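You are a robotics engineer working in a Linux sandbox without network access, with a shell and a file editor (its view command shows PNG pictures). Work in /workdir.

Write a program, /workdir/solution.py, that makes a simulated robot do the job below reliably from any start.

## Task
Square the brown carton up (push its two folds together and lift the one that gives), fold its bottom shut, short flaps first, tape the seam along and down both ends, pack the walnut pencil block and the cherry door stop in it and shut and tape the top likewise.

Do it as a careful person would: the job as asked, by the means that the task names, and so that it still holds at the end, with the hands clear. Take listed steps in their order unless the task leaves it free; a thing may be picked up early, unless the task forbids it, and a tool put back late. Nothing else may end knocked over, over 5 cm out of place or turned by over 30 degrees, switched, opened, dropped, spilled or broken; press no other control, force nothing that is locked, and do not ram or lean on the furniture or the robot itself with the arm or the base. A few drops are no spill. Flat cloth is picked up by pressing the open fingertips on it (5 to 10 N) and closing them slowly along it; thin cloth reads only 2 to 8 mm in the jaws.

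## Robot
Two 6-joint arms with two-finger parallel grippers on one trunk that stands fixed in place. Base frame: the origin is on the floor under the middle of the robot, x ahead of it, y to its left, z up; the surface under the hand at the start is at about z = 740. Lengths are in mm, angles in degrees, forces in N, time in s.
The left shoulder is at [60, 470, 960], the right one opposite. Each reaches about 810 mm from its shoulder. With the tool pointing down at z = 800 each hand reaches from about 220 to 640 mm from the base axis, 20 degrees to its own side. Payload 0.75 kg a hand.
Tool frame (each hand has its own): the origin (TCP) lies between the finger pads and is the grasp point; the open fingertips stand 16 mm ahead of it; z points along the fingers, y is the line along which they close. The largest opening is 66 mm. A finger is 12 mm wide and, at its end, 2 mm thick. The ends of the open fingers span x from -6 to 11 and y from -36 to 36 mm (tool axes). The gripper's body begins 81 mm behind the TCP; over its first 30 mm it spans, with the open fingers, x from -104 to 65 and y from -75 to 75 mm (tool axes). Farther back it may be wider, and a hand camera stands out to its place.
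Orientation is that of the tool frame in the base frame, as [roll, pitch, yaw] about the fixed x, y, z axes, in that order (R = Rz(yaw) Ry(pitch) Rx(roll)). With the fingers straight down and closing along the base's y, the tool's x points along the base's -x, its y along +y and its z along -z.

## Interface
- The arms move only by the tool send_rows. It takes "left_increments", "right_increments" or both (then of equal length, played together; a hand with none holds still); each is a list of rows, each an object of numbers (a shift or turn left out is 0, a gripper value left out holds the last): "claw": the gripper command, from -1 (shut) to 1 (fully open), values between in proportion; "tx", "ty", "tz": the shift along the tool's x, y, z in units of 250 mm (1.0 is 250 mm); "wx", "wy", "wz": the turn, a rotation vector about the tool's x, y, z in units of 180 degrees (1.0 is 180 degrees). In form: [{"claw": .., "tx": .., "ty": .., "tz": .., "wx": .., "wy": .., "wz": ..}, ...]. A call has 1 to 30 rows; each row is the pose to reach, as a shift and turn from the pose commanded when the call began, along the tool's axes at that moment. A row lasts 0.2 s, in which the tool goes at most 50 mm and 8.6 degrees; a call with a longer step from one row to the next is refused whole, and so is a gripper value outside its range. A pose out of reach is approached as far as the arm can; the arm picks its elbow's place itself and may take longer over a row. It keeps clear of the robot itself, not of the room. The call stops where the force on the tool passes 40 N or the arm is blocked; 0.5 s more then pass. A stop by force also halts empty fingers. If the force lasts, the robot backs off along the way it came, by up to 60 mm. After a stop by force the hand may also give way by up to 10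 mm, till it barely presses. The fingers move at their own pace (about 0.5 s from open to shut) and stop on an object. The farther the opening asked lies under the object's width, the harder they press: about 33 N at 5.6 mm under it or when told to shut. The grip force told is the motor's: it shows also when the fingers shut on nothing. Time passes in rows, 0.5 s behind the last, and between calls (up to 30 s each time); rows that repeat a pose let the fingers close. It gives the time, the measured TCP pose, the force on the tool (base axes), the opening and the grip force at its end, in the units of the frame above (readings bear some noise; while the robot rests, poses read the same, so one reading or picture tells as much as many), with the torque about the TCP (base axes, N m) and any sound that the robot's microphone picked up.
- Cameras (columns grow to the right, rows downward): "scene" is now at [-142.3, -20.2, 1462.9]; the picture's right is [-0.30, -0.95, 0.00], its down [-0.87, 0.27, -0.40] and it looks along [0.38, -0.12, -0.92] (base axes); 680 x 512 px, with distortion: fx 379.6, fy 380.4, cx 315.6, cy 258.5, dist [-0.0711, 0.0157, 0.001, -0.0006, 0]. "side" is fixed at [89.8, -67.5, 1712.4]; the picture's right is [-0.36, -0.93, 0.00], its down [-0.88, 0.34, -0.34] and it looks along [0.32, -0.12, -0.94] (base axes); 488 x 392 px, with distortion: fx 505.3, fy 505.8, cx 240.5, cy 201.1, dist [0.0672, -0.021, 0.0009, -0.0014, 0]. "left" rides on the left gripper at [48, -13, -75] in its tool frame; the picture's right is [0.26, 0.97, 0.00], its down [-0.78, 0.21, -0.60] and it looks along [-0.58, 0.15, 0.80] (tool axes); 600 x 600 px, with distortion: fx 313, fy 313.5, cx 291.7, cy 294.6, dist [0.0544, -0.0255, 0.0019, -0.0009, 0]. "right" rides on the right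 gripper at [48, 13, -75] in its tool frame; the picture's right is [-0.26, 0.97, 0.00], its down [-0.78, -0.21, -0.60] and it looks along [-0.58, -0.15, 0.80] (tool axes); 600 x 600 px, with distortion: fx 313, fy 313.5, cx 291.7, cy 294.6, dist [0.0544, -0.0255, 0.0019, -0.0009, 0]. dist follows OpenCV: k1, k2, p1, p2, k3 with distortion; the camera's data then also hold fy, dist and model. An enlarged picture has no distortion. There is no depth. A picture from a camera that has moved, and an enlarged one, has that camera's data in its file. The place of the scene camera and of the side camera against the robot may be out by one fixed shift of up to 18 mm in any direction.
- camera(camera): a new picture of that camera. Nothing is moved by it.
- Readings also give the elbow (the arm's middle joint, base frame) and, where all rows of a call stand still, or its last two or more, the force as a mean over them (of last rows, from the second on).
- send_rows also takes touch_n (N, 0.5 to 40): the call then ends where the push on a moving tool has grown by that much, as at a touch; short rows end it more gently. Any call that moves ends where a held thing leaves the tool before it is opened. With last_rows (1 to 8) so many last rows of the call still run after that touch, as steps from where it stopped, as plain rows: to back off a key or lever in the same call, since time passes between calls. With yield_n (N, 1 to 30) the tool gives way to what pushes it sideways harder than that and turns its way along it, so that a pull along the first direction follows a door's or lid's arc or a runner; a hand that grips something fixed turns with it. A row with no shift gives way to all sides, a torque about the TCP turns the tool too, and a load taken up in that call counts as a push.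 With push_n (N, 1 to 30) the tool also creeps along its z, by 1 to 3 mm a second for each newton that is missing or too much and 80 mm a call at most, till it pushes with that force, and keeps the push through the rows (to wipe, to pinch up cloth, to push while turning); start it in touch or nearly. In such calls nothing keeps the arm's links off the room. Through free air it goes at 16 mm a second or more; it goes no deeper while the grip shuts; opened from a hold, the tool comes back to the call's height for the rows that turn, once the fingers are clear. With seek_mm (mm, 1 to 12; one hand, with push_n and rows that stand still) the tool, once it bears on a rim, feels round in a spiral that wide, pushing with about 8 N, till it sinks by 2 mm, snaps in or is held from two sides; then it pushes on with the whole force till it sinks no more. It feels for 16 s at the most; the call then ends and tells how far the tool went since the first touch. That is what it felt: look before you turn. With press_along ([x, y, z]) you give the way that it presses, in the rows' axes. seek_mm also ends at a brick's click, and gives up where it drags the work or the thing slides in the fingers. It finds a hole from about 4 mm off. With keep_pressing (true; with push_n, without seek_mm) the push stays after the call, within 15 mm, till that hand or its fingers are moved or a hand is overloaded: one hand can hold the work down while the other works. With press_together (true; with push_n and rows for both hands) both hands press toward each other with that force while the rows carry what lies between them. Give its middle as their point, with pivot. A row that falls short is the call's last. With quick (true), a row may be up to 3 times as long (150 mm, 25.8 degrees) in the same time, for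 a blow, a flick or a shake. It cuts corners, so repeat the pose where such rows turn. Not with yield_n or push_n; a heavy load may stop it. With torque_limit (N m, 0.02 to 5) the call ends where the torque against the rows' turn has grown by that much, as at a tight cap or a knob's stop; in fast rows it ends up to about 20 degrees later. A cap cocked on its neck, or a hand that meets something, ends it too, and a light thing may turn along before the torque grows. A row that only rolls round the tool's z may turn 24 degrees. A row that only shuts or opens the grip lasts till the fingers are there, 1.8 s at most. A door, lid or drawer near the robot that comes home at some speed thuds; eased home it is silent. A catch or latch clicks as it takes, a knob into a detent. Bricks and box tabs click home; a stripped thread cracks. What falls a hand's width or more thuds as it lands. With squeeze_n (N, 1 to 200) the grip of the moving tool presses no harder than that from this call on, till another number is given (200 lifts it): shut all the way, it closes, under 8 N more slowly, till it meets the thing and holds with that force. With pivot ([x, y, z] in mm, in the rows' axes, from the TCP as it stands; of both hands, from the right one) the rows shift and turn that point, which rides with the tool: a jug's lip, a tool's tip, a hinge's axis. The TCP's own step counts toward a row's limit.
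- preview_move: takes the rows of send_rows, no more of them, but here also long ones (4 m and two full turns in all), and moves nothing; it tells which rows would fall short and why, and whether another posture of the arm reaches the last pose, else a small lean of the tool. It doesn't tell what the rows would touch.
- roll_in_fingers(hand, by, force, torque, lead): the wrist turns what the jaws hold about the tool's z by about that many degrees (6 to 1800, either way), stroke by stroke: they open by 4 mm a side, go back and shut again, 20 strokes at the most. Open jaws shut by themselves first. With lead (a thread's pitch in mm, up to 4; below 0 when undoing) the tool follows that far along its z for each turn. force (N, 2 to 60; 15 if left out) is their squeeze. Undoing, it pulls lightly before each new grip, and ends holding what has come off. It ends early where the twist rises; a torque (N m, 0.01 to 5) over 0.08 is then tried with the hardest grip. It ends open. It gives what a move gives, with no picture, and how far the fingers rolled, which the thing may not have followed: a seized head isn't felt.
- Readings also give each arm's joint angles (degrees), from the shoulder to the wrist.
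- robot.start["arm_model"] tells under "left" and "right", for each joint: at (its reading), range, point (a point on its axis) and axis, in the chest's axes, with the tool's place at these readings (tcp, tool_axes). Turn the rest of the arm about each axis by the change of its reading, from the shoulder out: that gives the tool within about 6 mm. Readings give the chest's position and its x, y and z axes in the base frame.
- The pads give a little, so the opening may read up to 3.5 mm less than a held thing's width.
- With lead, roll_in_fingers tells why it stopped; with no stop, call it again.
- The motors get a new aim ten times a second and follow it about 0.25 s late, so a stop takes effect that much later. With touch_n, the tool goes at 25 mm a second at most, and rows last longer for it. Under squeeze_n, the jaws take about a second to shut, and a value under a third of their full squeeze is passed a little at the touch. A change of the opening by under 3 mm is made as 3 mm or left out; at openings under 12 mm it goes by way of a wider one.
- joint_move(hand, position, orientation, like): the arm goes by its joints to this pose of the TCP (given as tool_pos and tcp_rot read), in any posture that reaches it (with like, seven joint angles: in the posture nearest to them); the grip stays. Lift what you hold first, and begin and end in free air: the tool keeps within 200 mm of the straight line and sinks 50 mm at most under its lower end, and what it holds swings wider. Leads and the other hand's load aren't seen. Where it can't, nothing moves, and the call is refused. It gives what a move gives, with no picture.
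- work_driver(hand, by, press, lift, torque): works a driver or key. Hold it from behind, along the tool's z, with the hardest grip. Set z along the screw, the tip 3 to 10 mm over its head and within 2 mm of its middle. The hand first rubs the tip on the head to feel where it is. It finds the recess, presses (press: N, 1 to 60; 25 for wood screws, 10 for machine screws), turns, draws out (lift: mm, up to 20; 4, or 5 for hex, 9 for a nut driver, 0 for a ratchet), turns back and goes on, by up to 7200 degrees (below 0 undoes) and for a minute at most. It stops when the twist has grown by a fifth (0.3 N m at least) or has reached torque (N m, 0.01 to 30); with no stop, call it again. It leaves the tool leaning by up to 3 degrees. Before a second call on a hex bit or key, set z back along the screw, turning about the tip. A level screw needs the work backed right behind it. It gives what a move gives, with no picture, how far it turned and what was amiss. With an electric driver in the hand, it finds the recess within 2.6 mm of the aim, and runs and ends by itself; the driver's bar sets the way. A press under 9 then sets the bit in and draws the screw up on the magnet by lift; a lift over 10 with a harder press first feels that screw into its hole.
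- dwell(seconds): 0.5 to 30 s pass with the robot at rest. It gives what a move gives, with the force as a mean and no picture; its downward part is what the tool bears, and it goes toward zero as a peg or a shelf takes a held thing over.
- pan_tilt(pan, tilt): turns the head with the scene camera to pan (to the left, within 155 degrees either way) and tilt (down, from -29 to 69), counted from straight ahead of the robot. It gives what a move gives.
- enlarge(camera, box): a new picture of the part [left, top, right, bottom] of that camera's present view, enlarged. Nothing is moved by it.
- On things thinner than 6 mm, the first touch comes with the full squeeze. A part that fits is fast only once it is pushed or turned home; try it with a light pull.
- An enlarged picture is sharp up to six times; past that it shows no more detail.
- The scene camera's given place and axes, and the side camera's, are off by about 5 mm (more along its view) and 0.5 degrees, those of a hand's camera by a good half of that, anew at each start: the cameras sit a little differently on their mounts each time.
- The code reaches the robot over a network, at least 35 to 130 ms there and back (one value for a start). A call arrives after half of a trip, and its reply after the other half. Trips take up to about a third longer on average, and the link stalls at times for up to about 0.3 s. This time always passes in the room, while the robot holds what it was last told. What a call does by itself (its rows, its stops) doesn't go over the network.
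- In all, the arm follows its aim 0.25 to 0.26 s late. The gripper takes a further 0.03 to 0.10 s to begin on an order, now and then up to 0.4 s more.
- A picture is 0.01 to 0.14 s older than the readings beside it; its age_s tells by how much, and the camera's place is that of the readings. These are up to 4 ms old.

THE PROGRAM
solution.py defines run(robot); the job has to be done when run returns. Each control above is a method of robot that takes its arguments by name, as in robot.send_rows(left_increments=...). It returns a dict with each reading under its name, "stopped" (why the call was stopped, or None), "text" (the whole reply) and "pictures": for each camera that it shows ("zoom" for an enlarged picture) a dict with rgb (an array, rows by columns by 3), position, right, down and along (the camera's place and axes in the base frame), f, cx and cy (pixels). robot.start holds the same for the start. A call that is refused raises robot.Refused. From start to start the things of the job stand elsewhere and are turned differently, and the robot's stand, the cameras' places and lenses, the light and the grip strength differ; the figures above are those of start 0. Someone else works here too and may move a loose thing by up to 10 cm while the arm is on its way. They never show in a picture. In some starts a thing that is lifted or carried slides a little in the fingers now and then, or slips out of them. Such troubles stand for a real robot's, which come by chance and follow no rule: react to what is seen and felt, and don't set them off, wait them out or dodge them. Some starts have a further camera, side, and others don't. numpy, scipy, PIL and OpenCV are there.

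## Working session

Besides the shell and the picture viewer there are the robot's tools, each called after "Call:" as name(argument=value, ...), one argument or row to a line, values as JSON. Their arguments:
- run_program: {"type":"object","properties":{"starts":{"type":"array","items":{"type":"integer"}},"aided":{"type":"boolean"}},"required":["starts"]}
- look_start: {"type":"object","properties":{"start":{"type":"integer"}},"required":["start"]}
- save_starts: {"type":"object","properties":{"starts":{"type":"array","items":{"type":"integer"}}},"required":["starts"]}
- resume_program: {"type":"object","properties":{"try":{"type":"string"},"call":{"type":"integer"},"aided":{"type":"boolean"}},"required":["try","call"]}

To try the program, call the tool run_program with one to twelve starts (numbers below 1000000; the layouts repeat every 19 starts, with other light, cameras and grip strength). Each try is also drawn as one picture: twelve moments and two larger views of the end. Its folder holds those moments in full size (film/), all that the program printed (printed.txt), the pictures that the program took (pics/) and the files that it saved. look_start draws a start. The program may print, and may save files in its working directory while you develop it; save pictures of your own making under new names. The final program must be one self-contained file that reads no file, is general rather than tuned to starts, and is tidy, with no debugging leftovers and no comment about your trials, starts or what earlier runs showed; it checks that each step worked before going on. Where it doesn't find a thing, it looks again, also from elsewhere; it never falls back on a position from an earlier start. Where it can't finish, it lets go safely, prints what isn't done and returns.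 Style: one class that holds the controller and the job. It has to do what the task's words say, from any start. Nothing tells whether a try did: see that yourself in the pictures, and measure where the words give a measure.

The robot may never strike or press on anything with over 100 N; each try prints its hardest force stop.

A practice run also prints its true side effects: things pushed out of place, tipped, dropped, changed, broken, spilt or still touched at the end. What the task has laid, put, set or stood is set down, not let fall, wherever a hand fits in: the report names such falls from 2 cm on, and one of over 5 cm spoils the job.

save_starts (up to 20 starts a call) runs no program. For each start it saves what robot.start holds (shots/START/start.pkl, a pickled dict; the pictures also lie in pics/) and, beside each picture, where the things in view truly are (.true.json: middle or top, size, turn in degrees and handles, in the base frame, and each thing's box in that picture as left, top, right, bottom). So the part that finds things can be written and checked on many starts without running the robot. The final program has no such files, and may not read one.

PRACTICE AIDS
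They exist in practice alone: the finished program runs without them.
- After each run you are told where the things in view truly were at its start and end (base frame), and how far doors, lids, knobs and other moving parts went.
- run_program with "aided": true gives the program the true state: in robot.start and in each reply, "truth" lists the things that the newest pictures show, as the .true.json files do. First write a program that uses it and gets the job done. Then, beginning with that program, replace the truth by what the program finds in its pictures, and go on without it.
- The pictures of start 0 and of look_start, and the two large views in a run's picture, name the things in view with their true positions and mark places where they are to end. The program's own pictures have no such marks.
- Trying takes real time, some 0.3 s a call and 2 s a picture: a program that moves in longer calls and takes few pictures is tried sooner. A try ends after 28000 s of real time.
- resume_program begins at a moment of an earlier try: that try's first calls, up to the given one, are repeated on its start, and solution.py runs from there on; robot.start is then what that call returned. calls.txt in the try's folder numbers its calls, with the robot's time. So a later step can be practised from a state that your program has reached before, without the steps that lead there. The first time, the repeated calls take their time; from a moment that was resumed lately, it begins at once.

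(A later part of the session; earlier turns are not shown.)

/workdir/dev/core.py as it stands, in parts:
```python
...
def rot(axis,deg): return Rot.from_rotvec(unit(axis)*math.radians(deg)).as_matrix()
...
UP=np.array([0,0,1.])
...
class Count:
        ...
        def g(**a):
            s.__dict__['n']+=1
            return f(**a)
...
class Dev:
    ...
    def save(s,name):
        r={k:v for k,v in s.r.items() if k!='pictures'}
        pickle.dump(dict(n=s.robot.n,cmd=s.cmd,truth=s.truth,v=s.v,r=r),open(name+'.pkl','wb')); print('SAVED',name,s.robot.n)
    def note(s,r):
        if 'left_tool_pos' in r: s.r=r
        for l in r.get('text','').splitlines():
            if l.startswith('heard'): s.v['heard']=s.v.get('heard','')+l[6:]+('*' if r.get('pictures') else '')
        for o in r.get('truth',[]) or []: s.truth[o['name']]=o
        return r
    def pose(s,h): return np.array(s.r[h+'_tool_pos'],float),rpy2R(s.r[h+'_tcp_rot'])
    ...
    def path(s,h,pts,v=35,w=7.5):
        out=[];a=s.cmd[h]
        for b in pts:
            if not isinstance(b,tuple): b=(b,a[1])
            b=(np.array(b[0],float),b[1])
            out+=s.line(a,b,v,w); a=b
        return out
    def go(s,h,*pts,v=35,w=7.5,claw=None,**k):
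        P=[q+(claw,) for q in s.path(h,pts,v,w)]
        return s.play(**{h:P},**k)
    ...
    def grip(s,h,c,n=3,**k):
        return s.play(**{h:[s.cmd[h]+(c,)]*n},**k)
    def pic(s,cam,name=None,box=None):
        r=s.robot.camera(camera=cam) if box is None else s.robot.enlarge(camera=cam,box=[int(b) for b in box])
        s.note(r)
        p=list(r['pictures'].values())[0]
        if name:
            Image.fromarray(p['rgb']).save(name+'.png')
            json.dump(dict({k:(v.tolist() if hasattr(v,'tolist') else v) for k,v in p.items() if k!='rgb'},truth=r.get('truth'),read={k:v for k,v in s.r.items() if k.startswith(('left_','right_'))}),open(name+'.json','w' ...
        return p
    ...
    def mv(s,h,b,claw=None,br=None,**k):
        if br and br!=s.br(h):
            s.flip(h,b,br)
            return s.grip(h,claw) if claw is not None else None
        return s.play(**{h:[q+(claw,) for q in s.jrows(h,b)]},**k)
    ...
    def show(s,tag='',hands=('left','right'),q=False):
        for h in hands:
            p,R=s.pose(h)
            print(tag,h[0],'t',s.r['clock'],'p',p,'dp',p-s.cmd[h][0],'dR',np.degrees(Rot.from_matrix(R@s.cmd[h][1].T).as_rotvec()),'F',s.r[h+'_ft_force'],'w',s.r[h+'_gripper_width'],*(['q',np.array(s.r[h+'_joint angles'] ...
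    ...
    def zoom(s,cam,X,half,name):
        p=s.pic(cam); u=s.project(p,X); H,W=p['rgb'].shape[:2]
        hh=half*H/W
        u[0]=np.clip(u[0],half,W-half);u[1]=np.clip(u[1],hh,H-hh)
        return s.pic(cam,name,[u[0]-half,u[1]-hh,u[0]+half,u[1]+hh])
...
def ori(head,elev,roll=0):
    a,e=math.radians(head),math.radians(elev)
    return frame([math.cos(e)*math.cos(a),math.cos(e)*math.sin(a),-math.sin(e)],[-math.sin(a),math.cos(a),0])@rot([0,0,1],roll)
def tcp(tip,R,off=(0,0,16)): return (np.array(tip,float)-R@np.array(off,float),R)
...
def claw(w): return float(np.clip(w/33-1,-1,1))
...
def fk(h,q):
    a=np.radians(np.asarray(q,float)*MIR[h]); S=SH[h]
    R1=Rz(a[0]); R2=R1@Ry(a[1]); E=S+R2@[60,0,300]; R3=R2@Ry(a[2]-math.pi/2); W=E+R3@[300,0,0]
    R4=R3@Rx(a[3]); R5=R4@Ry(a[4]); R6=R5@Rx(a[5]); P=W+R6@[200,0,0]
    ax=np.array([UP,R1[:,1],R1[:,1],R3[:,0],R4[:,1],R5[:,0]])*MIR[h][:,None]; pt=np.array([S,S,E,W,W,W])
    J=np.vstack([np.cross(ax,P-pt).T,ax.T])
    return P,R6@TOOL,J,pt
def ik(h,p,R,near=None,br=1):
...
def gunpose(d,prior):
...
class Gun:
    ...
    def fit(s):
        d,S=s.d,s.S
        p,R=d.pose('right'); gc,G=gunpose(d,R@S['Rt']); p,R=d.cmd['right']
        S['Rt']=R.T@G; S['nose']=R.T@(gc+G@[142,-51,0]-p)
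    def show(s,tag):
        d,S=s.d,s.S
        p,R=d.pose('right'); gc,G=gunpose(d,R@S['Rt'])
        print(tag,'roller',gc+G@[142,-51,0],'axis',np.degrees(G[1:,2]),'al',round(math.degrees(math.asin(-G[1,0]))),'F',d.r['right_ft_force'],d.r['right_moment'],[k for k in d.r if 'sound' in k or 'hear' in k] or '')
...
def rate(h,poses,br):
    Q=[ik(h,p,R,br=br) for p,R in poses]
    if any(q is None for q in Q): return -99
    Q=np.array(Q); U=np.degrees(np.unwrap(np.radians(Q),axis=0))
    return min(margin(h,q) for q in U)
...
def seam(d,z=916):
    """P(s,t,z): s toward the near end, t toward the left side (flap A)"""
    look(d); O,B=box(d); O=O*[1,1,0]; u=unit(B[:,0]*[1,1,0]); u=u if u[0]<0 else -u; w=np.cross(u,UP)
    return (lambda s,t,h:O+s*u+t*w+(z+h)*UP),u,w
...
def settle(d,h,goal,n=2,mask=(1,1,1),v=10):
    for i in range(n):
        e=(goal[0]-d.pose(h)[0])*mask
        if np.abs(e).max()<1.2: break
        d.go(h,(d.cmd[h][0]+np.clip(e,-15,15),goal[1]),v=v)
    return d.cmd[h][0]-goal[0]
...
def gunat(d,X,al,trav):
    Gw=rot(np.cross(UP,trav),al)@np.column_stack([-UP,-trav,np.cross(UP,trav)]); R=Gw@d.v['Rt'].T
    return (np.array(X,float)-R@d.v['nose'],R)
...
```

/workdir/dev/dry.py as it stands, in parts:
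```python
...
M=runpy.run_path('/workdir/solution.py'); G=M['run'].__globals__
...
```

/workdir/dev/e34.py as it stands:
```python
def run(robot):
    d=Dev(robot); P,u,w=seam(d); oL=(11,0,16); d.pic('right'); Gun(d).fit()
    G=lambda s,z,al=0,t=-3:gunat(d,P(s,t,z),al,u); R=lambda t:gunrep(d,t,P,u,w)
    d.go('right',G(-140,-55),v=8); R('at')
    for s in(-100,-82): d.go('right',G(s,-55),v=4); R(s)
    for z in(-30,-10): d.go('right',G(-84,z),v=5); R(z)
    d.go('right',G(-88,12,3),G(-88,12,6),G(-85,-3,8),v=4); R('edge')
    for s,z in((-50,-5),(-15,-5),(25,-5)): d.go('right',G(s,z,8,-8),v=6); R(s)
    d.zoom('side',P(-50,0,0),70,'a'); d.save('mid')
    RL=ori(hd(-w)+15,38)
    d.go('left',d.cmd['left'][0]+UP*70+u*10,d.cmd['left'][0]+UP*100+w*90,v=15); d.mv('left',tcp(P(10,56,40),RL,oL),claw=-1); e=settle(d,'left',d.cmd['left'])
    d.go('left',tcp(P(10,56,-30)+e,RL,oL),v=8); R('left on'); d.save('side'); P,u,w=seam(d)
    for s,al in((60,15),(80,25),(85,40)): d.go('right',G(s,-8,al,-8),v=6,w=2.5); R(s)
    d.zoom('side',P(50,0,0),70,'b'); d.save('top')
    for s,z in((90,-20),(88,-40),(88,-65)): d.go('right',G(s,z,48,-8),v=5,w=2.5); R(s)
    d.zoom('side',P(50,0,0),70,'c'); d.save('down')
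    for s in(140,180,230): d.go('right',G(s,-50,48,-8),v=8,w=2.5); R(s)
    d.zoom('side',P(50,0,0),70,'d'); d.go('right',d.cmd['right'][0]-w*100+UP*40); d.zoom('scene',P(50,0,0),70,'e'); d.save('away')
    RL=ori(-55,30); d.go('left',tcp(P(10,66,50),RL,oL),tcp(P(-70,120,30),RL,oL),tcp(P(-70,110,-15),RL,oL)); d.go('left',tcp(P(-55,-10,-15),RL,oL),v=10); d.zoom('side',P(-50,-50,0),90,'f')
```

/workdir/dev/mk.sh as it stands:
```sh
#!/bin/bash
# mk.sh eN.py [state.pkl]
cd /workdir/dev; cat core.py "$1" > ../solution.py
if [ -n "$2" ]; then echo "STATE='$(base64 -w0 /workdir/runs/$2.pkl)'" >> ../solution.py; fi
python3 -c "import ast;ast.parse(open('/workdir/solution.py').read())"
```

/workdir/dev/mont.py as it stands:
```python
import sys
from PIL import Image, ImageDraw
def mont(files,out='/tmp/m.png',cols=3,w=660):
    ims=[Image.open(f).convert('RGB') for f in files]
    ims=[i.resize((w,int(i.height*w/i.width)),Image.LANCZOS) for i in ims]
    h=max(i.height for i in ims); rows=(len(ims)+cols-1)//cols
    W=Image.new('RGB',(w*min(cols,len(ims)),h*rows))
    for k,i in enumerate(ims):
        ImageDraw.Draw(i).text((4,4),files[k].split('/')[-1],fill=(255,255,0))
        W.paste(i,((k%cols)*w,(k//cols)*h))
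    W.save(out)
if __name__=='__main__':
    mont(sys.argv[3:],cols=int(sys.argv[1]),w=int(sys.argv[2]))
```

```bash
cd /workdir/dev; sed -i 's/RL=ori(-55,30)/RL=ori(-55,38)/' e34.py; ./mk.sh e34.py 048_start15/wall; python3 dry.py 15 '(' | tail -7 | cut -c1-150
```

```text
dry ok
```

Call:
resume_program(
  try="048_start15",
  call=321,
  aided=true,
)

```text
start 15: the program ran to its end; ended at 452 s after 99 calls; force stops 0; side effects: order gun is still touched; order back is still touched; order back bottom is still touched; picture: runs/050_start15/film.png
truly, at the start (base frame, mm): brown carton middle [445.0, -130.0, 742.0], turned -90.0 degrees; walnut pencil block middle [553.0, 168.0, 759.0], turned -99.0 degrees; brown carton inside top [400.0, -130.0, 818.0], turned -90.0 degrees; cherry door stop middle [381.0, 168.0, 757.0], turned 78.0 degrees; brown carton left bottom flap middle [360.0, -100.0, 748.0], turned to 0.0 degrees (shut 90.0, open 0.0); brown carton front bottom flap middle [356.0, -130.0, 742.0], turned to 0.0 degrees (shut 90.0, open 0.0); brown carton left wall middle [445.0, -100.0, 748.0], turned to 2.0 degrees (shut 90.0, open 0.0); brown carton back bottom flap middle [356.0, -280.0, 751.0], turned to 0.0 degrees (shut 90.0, open 0.0); brown carton back wall middle [445.0, -280.0, 751.0], turned to 178.0 degrees (shut 90.0, open 0.0); brown carton right bottom flap middle [360.0, -310.0, 744.0], turned to -0.0 degrees (shut 90.0, open 0.0); brown carton left top flap middle [530.0, -100.0, 748.0], turned to 0.0 degrees (shut 90.0, open 0.0); brown carton front top flap middle [534.0, -130.0, 742.0], turned to 0.0 degrees (shut 90.0, open 0.0); brown carton right wall middle [445.0, -310.0, 744.0], turned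 to 2.0 degrees (shut 90.0, open 0.0); brown carton back top flap middle [534.0, -280.0, 751.0], turned to 0.0 degrees (shut 90.0, open 0.0); red tape gun middle [465.0, -480.0, 769.0], turned 0.0 degrees; carton leaflet middle [745.0, -130.0, 873.0], turned -90.0 degrees
truly, at the end (base frame, mm): brown carton middle [349.0, -190.0, 866.0], turned -32.0 degrees; walnut pencil block middle [553.0, 168.0, 759.0], turned -99.0 degrees; brown carton inside top [390.0, -125.0, 911.0], turned -32.0 degrees; cherry door stop middle [385.0, 168.0, 757.0], turned 80.0 degrees; brown carton back wall middle [426.0, -57.0, 866.0], turned to 87.9 degrees (shut 90.0, open 0.0); brown carton back bottom flap middle [410.0, -83.0, 940.0], turned to 52.9 degrees (shut 90.0, open 0.0); brown carton right bottom flap middle [445.0, -161.0, 914.0], turned to 88.7 degrees (shut 90.0, open 0.0); red tape gun middle [107.0, -8.0, 1033.0], turned 2.0 degrees; brown carton right wall middle [478.0, -181.0, 866.0], turned to 92.1 degrees (shut 90.0, open 0.0); brown carton back top flap middle [426.0, -58.0, 778.0], turned to 0.9 degrees (shut 90.0, open 0.0); brown carton front bottom flap middle [365.0, -164.0, 940.0], turned to 52.8 degrees (shut 90.0, open 0.0); brown carton left bottom flap middle [330.0, -85.0, 914.0], turned to 88.7 degrees (shut 90.0, open 0.0); brown carton right top flap middle [478.0, -181.0, 782.0], turned to 0.0 degrees (shut 90.0, open 0.0); brown carton left wall middle [297.0, -66.0, 866.0], turned to 92.1 degrees (shut 90.0, open 0.0); brown carton front top flap middle [349.0, -189.0, 778.0], turned to 1.4 degrees (shut 90.0, open 0.0); brown carton left top flap middle [297.0, -66.0, 782.0], turned to -1.1 degrees (shut 90.0, open 0.0)
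truly, parts that move: brown carton left bottom flap turns from 90 (shut) to 0 (open) degrees: 0 at the start, 0 to 90 on the way, 88.7 at the end; brown carton front bottom flap turns from 90 (shut) to 0 (open) degrees: 0 at the start, 0 to 90.3 on the way, 52.8 at the end; brown carton left wall turns from 90 (shut) to 0 (open) degrees: 2 at the start, 2 to 92.4 on the way, 92.1 at the end; brown carton back bottom flap turns from 90 (shut) to 0 (open) degrees: 0 at the start, 0 to 90.3 on the way, 52.9 at the end; brown carton back wall turns from 90 (shut) to 0 (open) degrees: 178 at the start, 87.6 to 178 on the way, 87.9 at the end; brown carton right bottom flap turns from 90 (shut) to 0 (open) degrees: -0 at the start, -0 to 90 on the way, 88.7 at the end; brown carton left top flap turns from 90 (shut) to 0 (open) degrees: 0 at the start, -1.2 to 0 on the way, -1.1 at the end; brown carton front top flap turns from 90 (shut) to 0 (open) degrees: 0 at the start, 0 to 8.5 on the way, 1.4 at the end
0. 0.] [90, 90] F [ 0.3 -0.1 -1.7] [ 2.   0.3 16.1] [] 
-100 t 392.1 roller [-121.7   -3.2  -76.3] axis [ 2.3 -0.9] al 3 box [0. 0. 0.] [90, 90] F [-6.6  3.2 -5.6] [ 3.4  1.9 16.9] [] 
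-82 t 394.2 roller [-121.2    6.1  -75.9] axis [ 5.2 -4.1] al 6 box [0. 0. 0.] [90, 90] F [-7.8  3.1 -4.9] [ 3.4  2.  16.4] [] 
-30 t 396.4 roller [-121.1    9.2  -58. ] axis [ 3.6 -5. ] al 6 box [0. 0. 0.] [90, 90] F [-4.5  0.2 -7.5] [ 2.8  1.9 15.9] [] 
-10 t 398.1 roller [-122.9   14.6  -38.8] axis [ 6.2 -6. ] al 7 box [0. 0. 0.] [90, 90] F [-5.2  0.4 -7.8] [ 3.4  1.4 16.2] [] 
edge t 402.0 roller [-120.4   16.9  -17.8] axis [ 3.5 -7. ] al 14 box [0. 0. 0.] [90, 90] F [-6.1  4.1 -3.8] [ 3.   1.2 16.1] [] 
-50 t 404.1 roller [-122.3   18.2  -15.1] axis [  5.2 -11. ] al 21 box [0. 0. 0.] [90, 90] F [-10.1   4.8  -4.7] [ 3.   2.6 16.3] [] 
-15 t 406.3 roller [-119.6    8.7   -8.5] axis [ 2.2 -9. ] al 28 box [ 0.8 -2.   0. ] [90, 90] F [-11.9   4.   -5.2] [ 4.3  2.5 16.4] []  rip
25 t 408.6 roller [-49.1  25.9  16.2] axis [-5.1 -8. ] al 30 box [ 2.9 -4.5  0. ] [90, 90] F [-1.8  2.4  4.5] [ 4.3  1.6 16.4] []  rip
SAVED mid 362
left on t 419.3 roller [-45.1  29.   16.4] axis [ -4. -10.] al 28 box [2.8 2.6 0. ] [53, 90] F [-1.8  2.1  3.1] [-0.9 -0.  13.2] []  rip
SAVED side 369
60 t 422.7 roller [-12.1  27.7  15.9] axis [-5.2 -9. ] al 35 box [-0.9  0.4  0. ] [53, 90] F [-3.5  3.2  0.8] [-1.   0.8 15.4] [] 
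80 t 425.6 roller [49.5 30.1 16.9] axis [ -5.5 -10. ] al 37 box [-0.9  0.4  0. ] [53, 90] F [-1.4  2.1 -0.2] [-0.7 -0.3 14.1] [] 
85 t 428.7 roller [85.2 41.2 16.4] axis [ -7.8 -12.9] al 44 box [-0.9  0.4  0. ] [53, 90] F [-0.7  0.9 -0.8] [ 0.3  0.3 14.4] [] 
SAVED top 385
90 t 432.0 roller [88.8 45.1 16.6] axis [-10.5 -11.9] al 53 box [-0.7  0.9  0. ] [53, 90] F [-1.7  0.6  1.9] [-0.1  0.3 14.5] [] 
88 t 433.9 roller [82.5 55.7 17.8] axis [-13.  -13.8] al 57 box [-0.5  3.6  0. ] [53, 90] F [ 1.4 -0.5  5.6] [-0.3  0.5 14.2] [] 
88 t 435.9 roller [76.3 67.7 16.9] axis [-16.9 -14.8] al 59 box [-0.5  3.6  0. ] [53, 90] F [2.1 0.9 8.5] [-0.6 -0.4 14.2] [] 
SAVED down 399
140 t 438.6 roller [173.   60.2 -48.4] axis [-11.2 -17.7] al 41 box [-0.5  2.5  0. ] [53, 90] F [-0.7 -1.  -4.5] [ 0.5  0.4 15.5] [] 
180 t 440.9 roller [210.2  59.1 -48.4] axis [-11.2 -17.7] al 41 box [-0.5  2.5  0. ] [53, 90] F [-2.4 -2.2 -4.1] [-0.5  0.3 13.2] [] 
230 t 443.2 roller [259.6  58.4 -47.5] axis [-10.9 -17.8] al 42 box [-0.5  2.5  0. ] [53, 90] F [-1.9 -1.7 -3.5] [-0.9  0.2 14.8] [] 
SAVED away 416
```

```bash
cd /workdir/dev; cat > /tmp/a.py <<'E'
import sys; sys.path.insert(0,'/workdir/dev')
from core import *
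for l in open('/workdir/runs/050_start15/log.jsonl'):
    e=json.loads(l)
    if e['h']!='right': continue
    R=np.array(e['R']); q=np.array(e['q']); qc=ik('right',np.array(e['p']),R,near=q); P,Rm,_,_=fk('right',q)
    print('dq',q-qc,'dp',P-e['p'],'dR tool',np.degrees(Rot.from_matrix(R.T@Rm).as_rotvec()),'F',e['F'],'Mtool',(Rm.T@e['M']).round(2)*10)
E
python3 /tmp/a.py; cd ..; python3 dev/mont.py 3 520 runs/050_start15/a.png runs/050_start15/f.png runs/003_start14/g_top.png runs/003_start14/g_left.png runs/003_start14/g_right.png runs/003_start14/g_front.png
```

```text
dq [ 0.1  0.8  0.7 -0.2 -0.1 -0. ] dp [ -1.1   1.2 -13.7] dR tool [-0.5  1.2  0.6] F [-0.3, 0.0, -1.7] Mtool [-1.   0.1  0.3]
dq [-1.3  2.9  0.2 -0.9  0.  -1.8] dp [ 11.4  -9.8 -34.2] dR tool [ 0.6  3.1 -0.5] F [7.3, 0.3, -5.6] Mtool [-0.5 -0.3 -4.2]
dq [-1.9  2.9 -0.1 -1.1  0.4 -3.1] dp [ 16.6 -14.7 -32.5] dR tool [ 1.5  3.2 -2. ] F [8.4, -0.3, -4.9] Mtool [ 0.5 -0.8 -7. ]
dq [-1.6  3.   1.  -0.5  0.2 -3.8] dp [ 13.5 -12.4 -39.5] dR tool [ 1.   3.6 -1.7] F [4.2, -1.6, -7.5] Mtool [ 0.3 -1.5 -5.3]
dq [-1.5  2.9  1.2 -0.3  0.3 -4. ] dp [ 13.9 -11.5 -40.4] dR tool [ 1.1  3.7 -1.6] F [4.9, -1.7, -7.8] Mtool [ 0.7 -1.4 -4.3]
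dq [-1.7  2.7  0.  -1.6  0.1 -1.3] dp [ 16.7 -10.6 -30. ] dR tool [ 0.8  3.3 -1.1] F [7.2, 1.3, -3.8] Mtool [-0.1 -0.8 -4.4]
dq [-2.8  2.7  0.1 -0.7  0.6 -4.8] dp [ 25.1 -18.8 -29.2] dR tool [ 2.3  3.6 -3.7] F [11.2, 0.4, -4.7] Mtool [ 2.4 -1.9 -9.1]
dq [-3.7  2.7  0.1 -1.2  0.8 -5.8] dp [ 31.4 -23.6 -28.7] dR tool [ 3.1  4.1 -5.3] F [12.5, -1.1, -5.2] Mtool [  3.2  -2.7 -12.5]
dq [ 0.1  1.  -0.5 -0.3  0.1 -3.3] dp [ 2.   3.6 -6.3] dR tool [-0.3  0.6 -3.4] F [2.6, 1.5, 4.5] Mtool [ 0.7 -1.  -4.8]
dq [-1.1  1.4 -0.2 -1.   0.3 -2. ] dp [ 10.2  -1.8 -12.4] dR tool [ 0.3  1.7 -2.8] F [4.5, 1.4, 0.8] Mtool [ 2.5  0.  -5. ]
dq [-0.3  0.9  0.3 -1.2  0.2  0.6] dp [  1.5   1.7 -10.5] dR tool [-0.7  0.9 -0.7] F [2.2, 1.3, -0.2] Mtool [-0.3  0.1 -0.9]
dq [-0.1  0.4  0.2  0.3  0.3 -0. ] dp [ 1.1 -0.1 -6.5] dR tool [-0.5  0.8  0. ] F [1.0, 0.5, -0.8] Mtool [-0.5  0.3 -0.2]
dq [-0.4  0.4 -0.1 -0.3  0.2 -1.9] dp [ 2.4  0.7 -3.3] dR tool [-0.2  0.2 -2.3] F [1.8, -0.2, 1.9] Mtool [ 0.8 -1.2 -3.9]
dq [ 0.3  0.1 -0.3 -0.6 -0.2 -5.9] dp [-2.7  2.6  3. ] dR tool [ 0.2 -0.8 -6.2] F [-1.5, 0.2, 5.6] Mtool [ 2.8 -0.6 -8.6]
dq [ 0.4 -0.3 -0.5 -1.  -0.4 -8.4] dp [-4.2  3.3  8.5] dR tool [ 0.6 -1.5 -8.6] F [-1.5, 1.7, 8.5] Mtool [  5.8  -4.6 -11.9]
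dq [0.2 0.9 0.7 0.3 0.3 2.2] dp [ -1.6  -1.  -14.6] dR tool [-1.3  1.   1.4] F [0.2, -1.2, -4.5] Mtool [-0.5  0.7  2.7]
dq [-0.1  0.7  1.   0.5  0.6  1.9] dp [  1.1  -2.5 -15.6] dR tool [-1.4  1.3  1. ] F [1.2, -3.0, -4.1] Mtool [-2.   0.3  2.8]
dq [-0.1  0.7  1.   0.6  0.6  1.9] dp [  1.1  -2.3 -16.1] dR tool [-1.4  1.3  0.9] F [1.0, -2.4, -3.5] Mtool [-2.   0.3  3.1]
dq [-0.2  2.7 -0.3  0.3  0.7  2.2] dp [ -1.4   6.4 -21. ] dR tool [-1.4  1.2  0.3] F [-1.1, 3.3, -4.8] Mtool [-2.   0.2  2.7]
```

View /tmp/m.png

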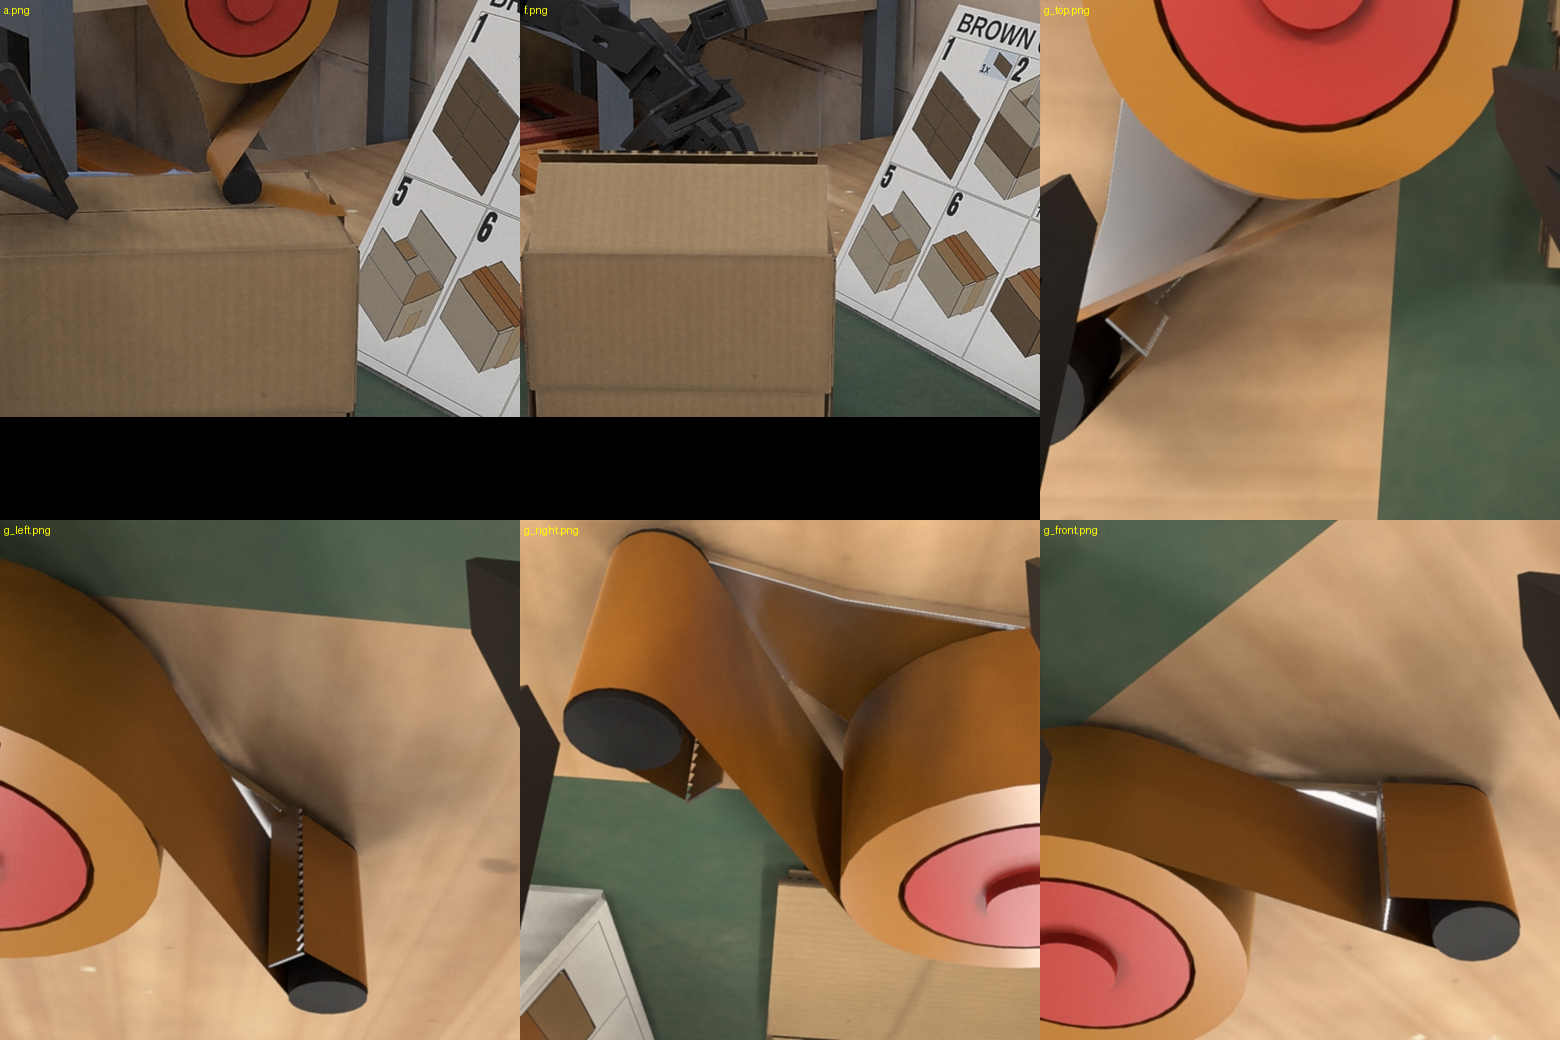

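```bash
cd /workdir/dev; cat > e35.py <<'E'
def run(robot):
    d=Dev(robot); d.note(d.robot.pan_tilt(pan=-35,tilt=55))
    for E,x0,dz in((90,-56,6),(70,-50,7),(54,-48,9)):
        d.pic('scene'); g=d.truth['red tape gun']; gc=np.array(g['centre']); G=rot(UP,g['yaw']); R=ori(g['yaw'],E,180)
        tip=gc+G@[x0,-17,0]; tip[2]=740+dz+6*math.cos(math.radians(E)); P,R=tcp(tip,R,(2.5,0,16))
        br=max((1,-1),key=lambda b:rate('right',[(P,R),(P+UP*130,R)],b)); print('E',E,br,ik('right',P,R,br=br))
        d.mv('right',(P+UP*130,R),claw=claw(56),br=br); d.go('right',P+UP*50,v=20); e=settle(d,'right',(P+UP*50,R))
        d.go('right',P+e,v=10); d.grip('right',-1,n=5); d.show('gun',['right']); d.zoom('scene',tip,45,'g%d'%E)
        for z in(40,70,100):
            d.go('right',P+e+UP*z,v=10); d.pic('scene'); g=d.truth['red tape gun']; print(z,g['centre'],g['yaw'],g['tilt'],d.r['right_ft_force'],d.r['right_moment'],d.r['right_gripper_width'])
        d.go('right',P+e+UP*2,v=8); d.grip('right',claw(56)); d.go('right',P+UP*130,v=20)
E
./mk.sh e35.py; for s in 0 1 2 3 4 5 6 7 8 9; do python3 dry.py $s 'E ' | tr '\n' ' ' | cut -c1-200; echo; done
```

```text
 gun r t 0.0 p [ 306.5 -647.   762. ] dp [ 0.  0. -0.] dR [ 0.  0. -0.] F [0, 0, 0.0] w 66.0 40 [365.0, -630.0, 769.0] 0.0 0 [0, 0, 0.0] [-0.02, 0.03, 0.01] 66.0 70 [365.0, -630.0, 769.0] 0.0 0 [0, 0,

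dry ok E 90 1 [-26.2  32.  105.4   0.   42.6 165.8] E 70 1 [-29.   26.  121.3  23.2  14.7 141.5] E 54 1 [-31.8  26.  131.7 135.7  16.6  26.8]  

r t 0.0 p [ 334.2 -404.   762. ] dp [ 0. -0.  0.] dR [-0.  0. -0.] F [0, 0, 0.0] w 66.1 40 [395.0, -408.0, 769.0] -20.0 0 [0, 0, 0.0] [0.04, -0.01, 0.03] 66.1 70 [395.0, -408.0, 769.0] -20.0 0 [0, 0, 

dry ok E 90 1 [-23.6  25.4 118.7   0.   35.8 135.4] E 70 1 [-32.4  22.5 128.9  45.3  22.7  85.4] E 54 1 [-40.5  25.  134.4  87.5  31.1  36.7]  

 89.5] gun r t 0.0 p [ 357.2 -597.   763.2] dp [0. 0. 0.] dR [-0.  0. -0.] F [0, 0, 0.0] w 65.9 40 [415.0, -580.0, 769.0] 0.0 0 [0, 0, 0.0] [-0.01, 0.0, 0.04] 65.9 70 [415.0, -580.0, 769.0] 0.0 0 [0, 

 Traceback (most recent call last):   File "/workdir/dev/dry.py", line 39, in <module>     with contextlib.redirect_stdout(o): M['run'](Fake())                                         ~~~~~~~~^^^^^^^^

dry ok E 90 1 [-28.5  25.9 117.7   0.   36.4 146.5] E 70 1 [-35.4  21.9 130.   46.2  17.9  96.5] E 54 1 [-42.3  23.9 137.5 105.3  26.6  31.6]  

 Traceback (most recent call last):   File "/workdir/dev/dry.py", line 39, in <module>     with contextlib.redirect_stdout(o): M['run'](Fake())                                         ~~~~~~~~^^^^^^^^

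 Traceback (most recent call last):   File "/workdir/dev/dry.py", line 39, in <module>     with contextlib.redirect_stdout(o): M['run'](Fake())                                         ~~~~~~~~^^^^^^^^

 Traceback (most recent call last):   File "/workdir/dev/dry.py", line 39, in <module>     with contextlib.redirect_stdout(o): M['run'](Fake())                                         ~~~~~~~~^^^^^^^^
```

Call:
run_program(
  starts=[6],
  aided=true,
)

```text
start 6: the program ran to its end; ended at 66 s after 53 calls; force stops 1, the hardest at 40 N; side effects: none; picture: runs/051_start6/film.png
truly, at the start (base frame, mm): brown carton middle [383.0, -276.0, 742.0], turned -82.0 degrees; walnut pencil block middle [554.0, -10.0, 759.0], turned -149.0 degrees; brown carton inside top [339.0, -282.0, 818.0], turned -82.0 degrees; cherry door stop middle [387.0, 123.0, 757.0], turned 87.0 degrees; brown carton front bottom flap middle [295.0, -288.0, 742.0], turned to 0.0 degrees (shut 90.0, open 0.0); brown carton left bottom flap middle [295.0, -257.0, 748.0], turned to 0.0 degrees (shut 90.0, open 0.0); brown carton left wall middle [380.0, -246.0, 748.0], turned to 2.0 degrees (shut 90.0, open 0.0); brown carton back wall middle [403.0, -424.0, 751.0], turned to 178.0 degrees (shut 90.0, open 0.0); brown carton back bottom flap middle [315.0, -436.0, 751.0], turned to 0.0 degrees (shut 90.0, open 0.0); brown carton right bottom flap middle [323.0, -466.0, 744.0], turned to -0.0 degrees (shut 90.0, open 0.0); brown carton right wall middle [407.0, -455.0, 744.0], turned to 2.0 degrees (shut 90.0, open 0.0); brown carton left top flap middle [464.0, -235.0, 748.0], turned to 0.0 degrees (shut 90.0, open 0.0); brown carton front top flap middle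 [472.0, -264.0, 742.0], turned to 0.0 degrees (shut 90.0, open 0.0); brown carton back top flap middle [491.0, -413.0, 751.0], turned to 0.0 degrees (shut 90.0, open 0.0); red tape gun middle [436.0, -621.0, 769.0], turned 5.0 degrees
truly, at the end (base frame, mm): walnut pencil block middle [554.0, -10.0, 759.0], turned -149.0 degrees; brown carton inside top [339.0, -282.0, 818.0], turned -82.0 degrees; cherry door stop middle [387.0, 123.0, 757.0], turned 87.0 degrees; red tape gun middle [439.0, -633.0, 769.0], turned -1.0 degrees; brown carton right bottom flap middle [323.0, -466.0, 744.0], turned to -0.0 degrees (shut 90.0, open 0.0); brown carton right wall middle [407.0, -455.0, 744.0], turned to 2.0 degrees (shut 90.0, open 0.0); brown carton back bottom flap middle [315.0, -436.0, 751.0], turned to 0.0 degrees (shut 90.0, open 0.0); brown carton back wall middle [403.0, -424.0, 751.0], turned to 178.0 degrees (shut 90.0, open 0.0); brown carton right top flap middle [491.0, -443.0, 744.0], turned to -0.0 degrees (shut 90.0, open 0.0); brown carton back top flap middle [491.0, -413.0, 751.0], turned to 0.0 degrees (shut 90.0, open 0.0); brown carton front bottom flap middle [295.0, -288.0, 742.0], turned to 0.0 degrees (shut 90.0, open 0.0); brown carton front top flap middle [472.0, -264.0, 742.0], turned to 0.0 degrees (shut 90.0, open 0.0); brown carton left bottom flap middle [295.0, -257.0, 748.0], turned to 0.0 degrees (shut 90.0, open 0.0); brown carton left wall middle [380.0, -246.0, 748.0], turned to 2.0 degrees (shut 90.0, open 0.0); brown carton left top flap middle [464.0, -235.0, 748.0], turned to 0.0 degrees (shut 90.0, open 0.0)
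truly, parts that move: brown carton front bottom flap turns from 90 (shut) to 0 (open) degrees: 0 at the start, 0 to 0 on the way, 0 at the end; brown carton left bottom flap turns from 90 (shut) to 0 (open) degrees: 0 at the start, 0 to 0 on the way, 0 at the end; brown carton left wall turns from 90 (shut) to 0 (open) degrees: 2 at the start, 2 to 2 on the way, 2 at the end; brown carton back wall turns from 90 (shut) to 0 (open) degrees: 178 at the start, 178 to 178 on the way, 178 at the end; brown carton back bottom flap turns from 90 (shut) to 0 (open) degrees: 0 at the start, 0 to 0 on the way, 0 at the end; brown carton right bottom flap turns from 90 (shut) to 0 (open) degrees: -0 at the start, -0 to -0 on the way, -0 at the end; brown carton right wall turns from 90 (shut) to 0 (open) degrees: 2 at the start, 2 to 2 on the way, 2 at the end; brown carton left top flap turns from 90 (shut) to 0 (open) degrees: 0 at the start, 0 to 0 on the way, 0 at the end
E 90 1 [-28.5  25.9 117.7   0.   36.4 146.5]
gun r t 13.1 p [ 380.5 -642.5  761. ] dp [4.1 3.5 0.8] dR [ 0.6 -0.7  0.5] F [1.7, -1.4, 6.8] w 21.9
40 [432.0, -619.0, 790.0] 3.0 8 [2.1, -1.2, -6.2] [-0.12, 0.09, 0.0] 21.9
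70 [430.0, -618.0, 810.0] 3.0 17 [1.0, 0.5, -6.2] [-0.13, 0.09, -0.01] 21.9
100 [430.0, -619.0, 831.0] 4.0 26 [0.6, 0.2, -6.3] [-0.12, 0.12, 0.0] 21.9
E 70 1 [-35.3  21.6 130.7  46.7  16.5  99. ]
gun r t 33.2 p [ 377.8 -644.1  763. ] dp [3.8 3.6 1.6] dR [ 0.6 -0.7  0.2] F [-0.2, 1.3, 6.8] w 22.0
40 [430.0, -625.0, 769.0] 0.0 0 [2.5, -1.2, -4.7] [-0.15, 0.0, -0.05] 21.9
70 [422.0, -622.0, 788.0] 1.0 7 [1.3, 0.2, -7.3] [-0.14, 0.11, -0.04] 21.9
100 [419.0, -622.0, 811.0] 1.0 17 [1.1, 0.2, -7.0] [-0.12, 0.17, -0.12] 21.9
STOP stopped in row 13 (right hand): the force on the tool passed its limit at 40 N (the readin
E 54 1 [-41.4  23.8 137.8 112.7  24.9  29.8]
gun r t 53.5 p [ 377.9 -648.2  760.9] dp [-1.2  0.3  1.5] dR [-0.4  0.2  0.2] F [-1.8, 1.1, 2.0] w 21.9
40 [441.0, -632.0, 792.0] -1.0 9 [2.0, -2.2, -5.7] [-0.07, 0.12, -0.04] 21.9
70 [440.0, -631.0, 814.0] -1.0 16 [1.9, -1.8, -7.0] [-0.09, 0.37, -0.06] 21.9
100 [438.0, -629.0, 841.0] -1.0 16 [1.2, -0.3, -6.7] [-0.16, 0.39, -0.11] 21.7
```

```bash
cd /workdir/dev; cat > e36.py <<'E'
def run(robot):
    d=Dev(robot); d.note(d.robot.pan_tilt(pan=-40,tilt=48))
    d.pic('scene'); g=d.truth['red tape gun']; gc=np.array(g['centre']); G=rot(UP,g['yaw']); R=ori(g['yaw'],90,0)
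    tip=gc+G@[-84,-17,0]; tip[2]=746; P,R=tcp(tip,R,(2.5,0,16)); d.v['Rt']=R.T@G
    def st(tag):
        d.pic('scene'); p,Rm=d.pose('right'); c,Gm=gunpose(d,Rm@d.v['Rt']); T=Rm.T@Gm; d.v['Rt']=T
        print(tag,'nose dir in tool: x %.1f y %.1f twist %.1f'%tuple(np.degrees([math.atan2(T[0,0],T[2,0]),math.asin(T[1,0]),math.asin(T[1,2])])),'roller',Rm.T@(c+Gm@[142,-51,0]-p),'z',round((c+Gm@[142,-51,0])[2]),'F',Rm.T@d.r['right_ft_force'],'M',10*Rm.T@d.r['right_moment'],d.r['right_gripper_width'],np.degrees(Rot.from_matrix(d.cmd['right'][1].T@Rm).as_rotvec()))
    d.mv('right',(P+UP*130,R),claw=claw(56),br=1); d.go('right',P+UP*50,v=20); e=settle(d,'right',(P+UP*50,R))
    d.go('right',P+e,v=10); d.grip('right',-1,n=5); st('grip')
    for z in(80,160,230,290): d.go('right',P+e+UP*z+G@[.15*z,0,0],v=10); st(z)
    d.pic('right','a'); d.zoom('scene',d.cmd['right'][0]-UP*50,90,'b'); d.save('hang')
    X=d.cmd['right'][0]
    for E in(100,110): d.go('right',(X,ori(g['yaw'],E)),w=4); st('E%d'%E)
    d.grip('right',-1,n=4,squeeze_n=10); st('soft'); d.grip('right',-1,n=4,squeeze_n=200); st('hard'); d.pic('right','c')
    for E in(70,45,20): d.go('right',(X,ori(g['yaw'],E)),w=4); st('E%d'%E)
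    d.go('right',(X,ori(g['yaw'],45)),(X,ori(g['yaw'],45,90)),w=4); st('rolled'); d.zoom('scene',d.cmd['right'][0],90,'d')
    z=d.pose('right')[0][2]+(d.pose('right')[1]@d.v['Rt']@[226,-34,0])[2]-752
    for dz in(-20,10,30,50,70,-20): d.go('right',X-UP*(z+dz),v=10); st('press%d'%dz)
E
./mk.sh e36.py; python3 dry.py 6 'E ' | tail -12| cut -c1-200
```

```text
dry ok
```

Call:
run_program(
  starts=[6],
  aided=true,
)

```text
start 6: the program ran to its end; ended at 54 s after 50 calls; force stops 0; side effects: order gun is still touched; picture: runs/052_start6/film.png
truly, at the start (base frame, mm): brown carton middle [383.0, -276.0, 742.0], turned -82.0 degrees; walnut pencil block middle [554.0, -10.0, 759.0], turned -149.0 degrees; brown carton inside top [339.0, -282.0, 818.0], turned -82.0 degrees; cherry door stop middle [387.0, 123.0, 757.0], turned 87.0 degrees; brown carton front bottom flap middle [295.0, -288.0, 742.0], turned to 0.0 degrees (shut 90.0, open 0.0); brown carton left bottom flap middle [295.0, -257.0, 748.0], turned to 0.0 degrees (shut 90.0, open 0.0); brown carton left wall middle [380.0, -246.0, 748.0], turned to 2.0 degrees (shut 90.0, open 0.0); brown carton back wall middle [403.0, -424.0, 751.0], turned to 178.0 degrees (shut 90.0, open 0.0); brown carton back bottom flap middle [315.0, -436.0, 751.0], turned to 0.0 degrees (shut 90.0, open 0.0); brown carton right bottom flap middle [323.0, -466.0, 744.0], turned to -0.0 degrees (shut 90.0, open 0.0); brown carton right wall middle [407.0, -455.0, 744.0], turned to 2.0 degrees (shut 90.0, open 0.0); brown carton left top flap middle [464.0, -235.0, 748.0], turned to 0.0 degrees (shut 90.0, open 0.0); brown carton front top flap middle [472.0, -264.0, 742.0], turned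 to 0.0 degrees (shut 90.0, open 0.0); brown carton back top flap middle [491.0, -413.0, 751.0], turned to 0.0 degrees (shut 90.0, open 0.0); red tape gun middle [436.0, -621.0, 769.0], turned 5.0 degrees
truly, at the end (base frame, mm): brown carton middle [344.0, -265.0, 742.0], turned -65.0 degrees; walnut pencil block middle [554.0, -10.0, 759.0], turned -149.0 degrees; brown carton inside top [303.0, -284.0, 818.0], turned -65.0 degrees; cherry door stop middle [387.0, 123.0, 757.0], turned 87.0 degrees; red tape gun middle [455.0, -574.0, 903.0], turned 35.0 degrees; brown carton right bottom flap middle [343.0, -464.0, 744.0], turned to -0.0 degrees (shut 90.0, open 0.0); brown carton back bottom flap middle [327.0, -438.0, 751.0], turned to 0.0 degrees (shut 90.0, open 0.0); brown carton right wall middle [420.0, -428.0, 744.0], turned to 2.0 degrees (shut 90.0, open 0.0); brown carton back wall middle [408.0, -400.0, 751.0], turned to 178.0 degrees (shut 90.0, open 0.0); brown carton back top flap middle [488.0, -363.0, 751.0], turned to 0.3 degrees (shut 90.0, open 0.0); brown carton front bottom flap middle [263.0, -302.0, 742.0], turned to 0.0 degrees (shut 90.0, open 0.0); brown carton left bottom flap middle [254.0, -273.0, 748.0], turned to 0.0 degrees (shut 90.0, open 0.0)
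truly, parts that move: brown carton front bottom flap turns from 90 (shut) to 0 (open) degrees: 0 at the start, 0 to 0 on the way, 0 at the end; brown carton left bottom flap turns from 90 (shut) to 0 (open) degrees: 0 at the start, 0 to 0 on the way, 0 at the end; brown carton left wall turns from 90 (shut) to 0 (open) degrees: 2 at the start, 2 to 2 on the way, 2 at the end; brown carton back wall turns from 90 (shut) to 0 (open) degrees: 178 at the start, 178 to 178 on the way, 178 at the end; brown carton back bottom flap turns from 90 (shut) to 0 (open) degrees: 0 at the start, 0 to 0 on the way, 0 at the end; brown carton right bottom flap turns from 90 (shut) to 0 (open) degrees: -0 at the start, -0 to -0 on the way, -0 at the end; brown carton right wall turns from 90 (shut) to 0 (open) degrees: 2 at the start, 2 to 2 on the way, 2 at the end; brown carton left top flap turns from 90 (shut) to 0 (open) degrees: 0 at the start, 0 to 0 on the way, 0 at the end
-210.5  -43.9   54.8] z 769 F [ 0.3 -1.8  5.3] M [ 2.   0.4 -0.1] 21.9 [-1.6  1.   0.2]
160 nose dir in tool: x -60.3 y -2.2 twist 3.8 roller [-179.4  -43.6  133.8] z 769 F [ 0.3 -0.2  4.8] M [ 1.5 -0.3 -0.1] 21.9 [-1.8  1.1  0.2]
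230 nose dir in tool: x -31.6 y -1.2 twist -0.1 roller [-95.6 -39.  210.5] z 760 F [-1.  -0.4  6.1] M [ 1.3  0.4 -0.1] 21.9 [-1.9  1.5  0.2]
290 nose dir in tool: x -31.3 y -1.4 twist -1.3 roller [-94.8 -40.4 211.7] z 821 F [-0.7  0.3  6.3] M [1.  0.6 0.1] 21.7 [-1.7  1.3  0.2]
SAVED hang 19
E100 nose dir in tool: x -31.0 y -1.5 twist 0.0 roller [-94.4 -40.6 211.7] z 820 F [2.2 1.9 5.7] M [ 0.9 -0.2 -0.4] 21.7 [-1.3  0.  -0.1]
E110 nose dir in tool: x -30.9 y -1.5 twist -2.4 roller [-92.7 -41.1 212.5] z 814 F [1.1 2.4 7.3] M [ 1.2 -1.2  0.1] 21.7 [-1.1 -0.1 -0.4]
soft nose dir in tool: x -31.2 y -1.4 twist -1.7 roller [-93.6 -40.4 212.3] z 813 F [1.4 1.5 6.5] M [ 0.8 -0.9  0.1] 21.9 [-1.   0.2 -0.2]
hard nose dir in tool: x -31.2 y -1.3 twist -1.7 roller [-93.7 -39.4 212.4] z 813 F [-0.8 -0.1  4.4] M [-0.2  0.6  0.2] 21.7 [-0.9  0.2  0. ]
E70 nose dir in tool: x -9.5 y -0.6 twist 0.1 roller [-14.1 -36.7 235.6] z 820 F [-1.6 -3.3  4.1] M [ 0.6  2.3 -0.5] 21.9 [-1.3  1.5  0.4]
E45 nose dir in tool: x 13.5 y 0.0 twist -1.8 roller [ 77.3 -34.5 226.5] z 821 F [ 0.5 -3.   4.6] M [-0.3  2.5 -0.6] 21.9 [-1.4  1.4  0.1]
E20 nose dir in tool: x 42.3 y 1.3 twist -1.8 roller [175.  -29.  167.3] z 824 F [3.2 0.6 1.8] M [ 1.1  2.6 -1.5] 21.9 [-0.4  0.6 -0.3]
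rolled nose dir in tool: x 6.8 y -0.5 twist -11.3 roller [ 55.7 -33.2 232.2] z 852 F [ 0.9 -4.2  2.7] M [ 4.1 -1.7 -1.2] 22.2 [ 0.9  0.8 -0.4]
press-20 nose dir in tool: x 7.1 y -0.8 twist -11.2 roller [ 56.6 -34.7 232.1] z 774 F [-0.4 -2.2  0.7] M [ 4.3  0.1 -1.2] 22.0 [ 0.1  0.6 -0.4]
press10 nose dir in tool: x 7.3 y 0.0 twist -9.9 roller [ 56.4 -31.4 233. ] z 754 F [-1.1  1.2 -1.9] M [-2.3  1.7  0.2] 22.0 [-0.9  0.5  0.8]
press30 nose dir in tool: x 15.5 y 4.8 twist -12.8 roller [ 90.  -11.6 224.2] z 757 F [-0.9  2.  -2.7] M [-4.1  2.   1.3] 22.4 [-1.1  0.3  1.7]
press50 nose dir in tool: x 23.2 y 7.0 twist -17.1 roller [120.8  -1.5 210.3] z 759 F [-1.1  1.6 -3.7] M [-6.8  4.1  3.6] 22.8 [-1.3  0.2  3. ]
press70 nose dir in tool: x 32.1 y 6.4 twist -16.1 roller [159.   -2.9 185.7] z 760 F [ 0.1  2.9 -2.6] M [-7.8  4.8  6.8] 19.2 [-1.5  0.2  4.4]
press-20 nose dir in tool: x 19.6 y -1.3 twist -8.4 roller [111.7 -38.7 212.6] z 773 F [-0.8 -4.7  5.3] M [ 3.  -2.6 -1.8] 17.5 [1.2 1.6 0.1]
```

```bash
cd /workdir/dev; cat >> core.py <<'E'
def roller(d,P,u,w,tag=None):
    d.pic('scene'); d.pic('right'); p,R=d.pose('right'); gc,G=gunpose(d,R@d.v['Rt']); X=gc+G@[142,-51,0]; M=np.array([u,w,UP]); Y=M@(X-P(0,0,0))
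    L=M@(X-p); m=M@d.r['right_moment']
    if tag is not None: print(tag,'roller',Y,'axis',np.degrees([G[:,2]@u,G[2,2]]),'al',round(math.degrees(math.asin(-G[:,0]@u))),'lever',L.round(),'F',M@d.r['right_ft_force'],'M',m*10,d.r['right_gripper_width'],d.v.pop('heard',''))
    return Y
E
cat > e37.py <<'E'
def run(robot):
    d=Dev(robot); P,u,w=seam(d); d.pic('right'); Gun(d).fit()
    o=np.zeros(3); G=lambda s,z,al:gunat(d,P(s,o[1],z+o[2]),al,u); R=lambda t=None:roller(d,P,u,w,t)
    d.go('right',G(-140,-10,0),G(-135,-25,-35),v=8,w=3); Y=R('at'); o[1:]-=Y[1:]-[0,-40]; o[2]+=0; z=-25
    d.go('right',G(-130,z,-35),v=5); R('at'); d.save('lean')
    for s in(-112,-100,-90,-80,-70,-60):
        d.go('right',G(s,z,-35),G(s,z+8,-35),G(s,z-8,-35),G(s,z,-35),v=4); got='rip' in d.v.get('heard',''); Y=R(s); o[1]-=.7*Y[1]; o[2]-=.5*(Y[2]+40)
        if got: break
    for dz in(15,30,45,55):
        d.go('right',G(s+5,z+dz,-35),v=4); Y=R('up%d'%dz); o[1]-=.7*Y[1]
        if Y[2]>0: break
    d.zoom('side',P(-80,0,0),70,'a'); d.save('edge'); pickle.dump(o,open('o.pkl','wb')); print(o)
E
./mk.sh e37.py 048_start15/wall; python3 dry.py 15 'E ' | tail -12| cut -c1-200
```

```text
dry ok
```

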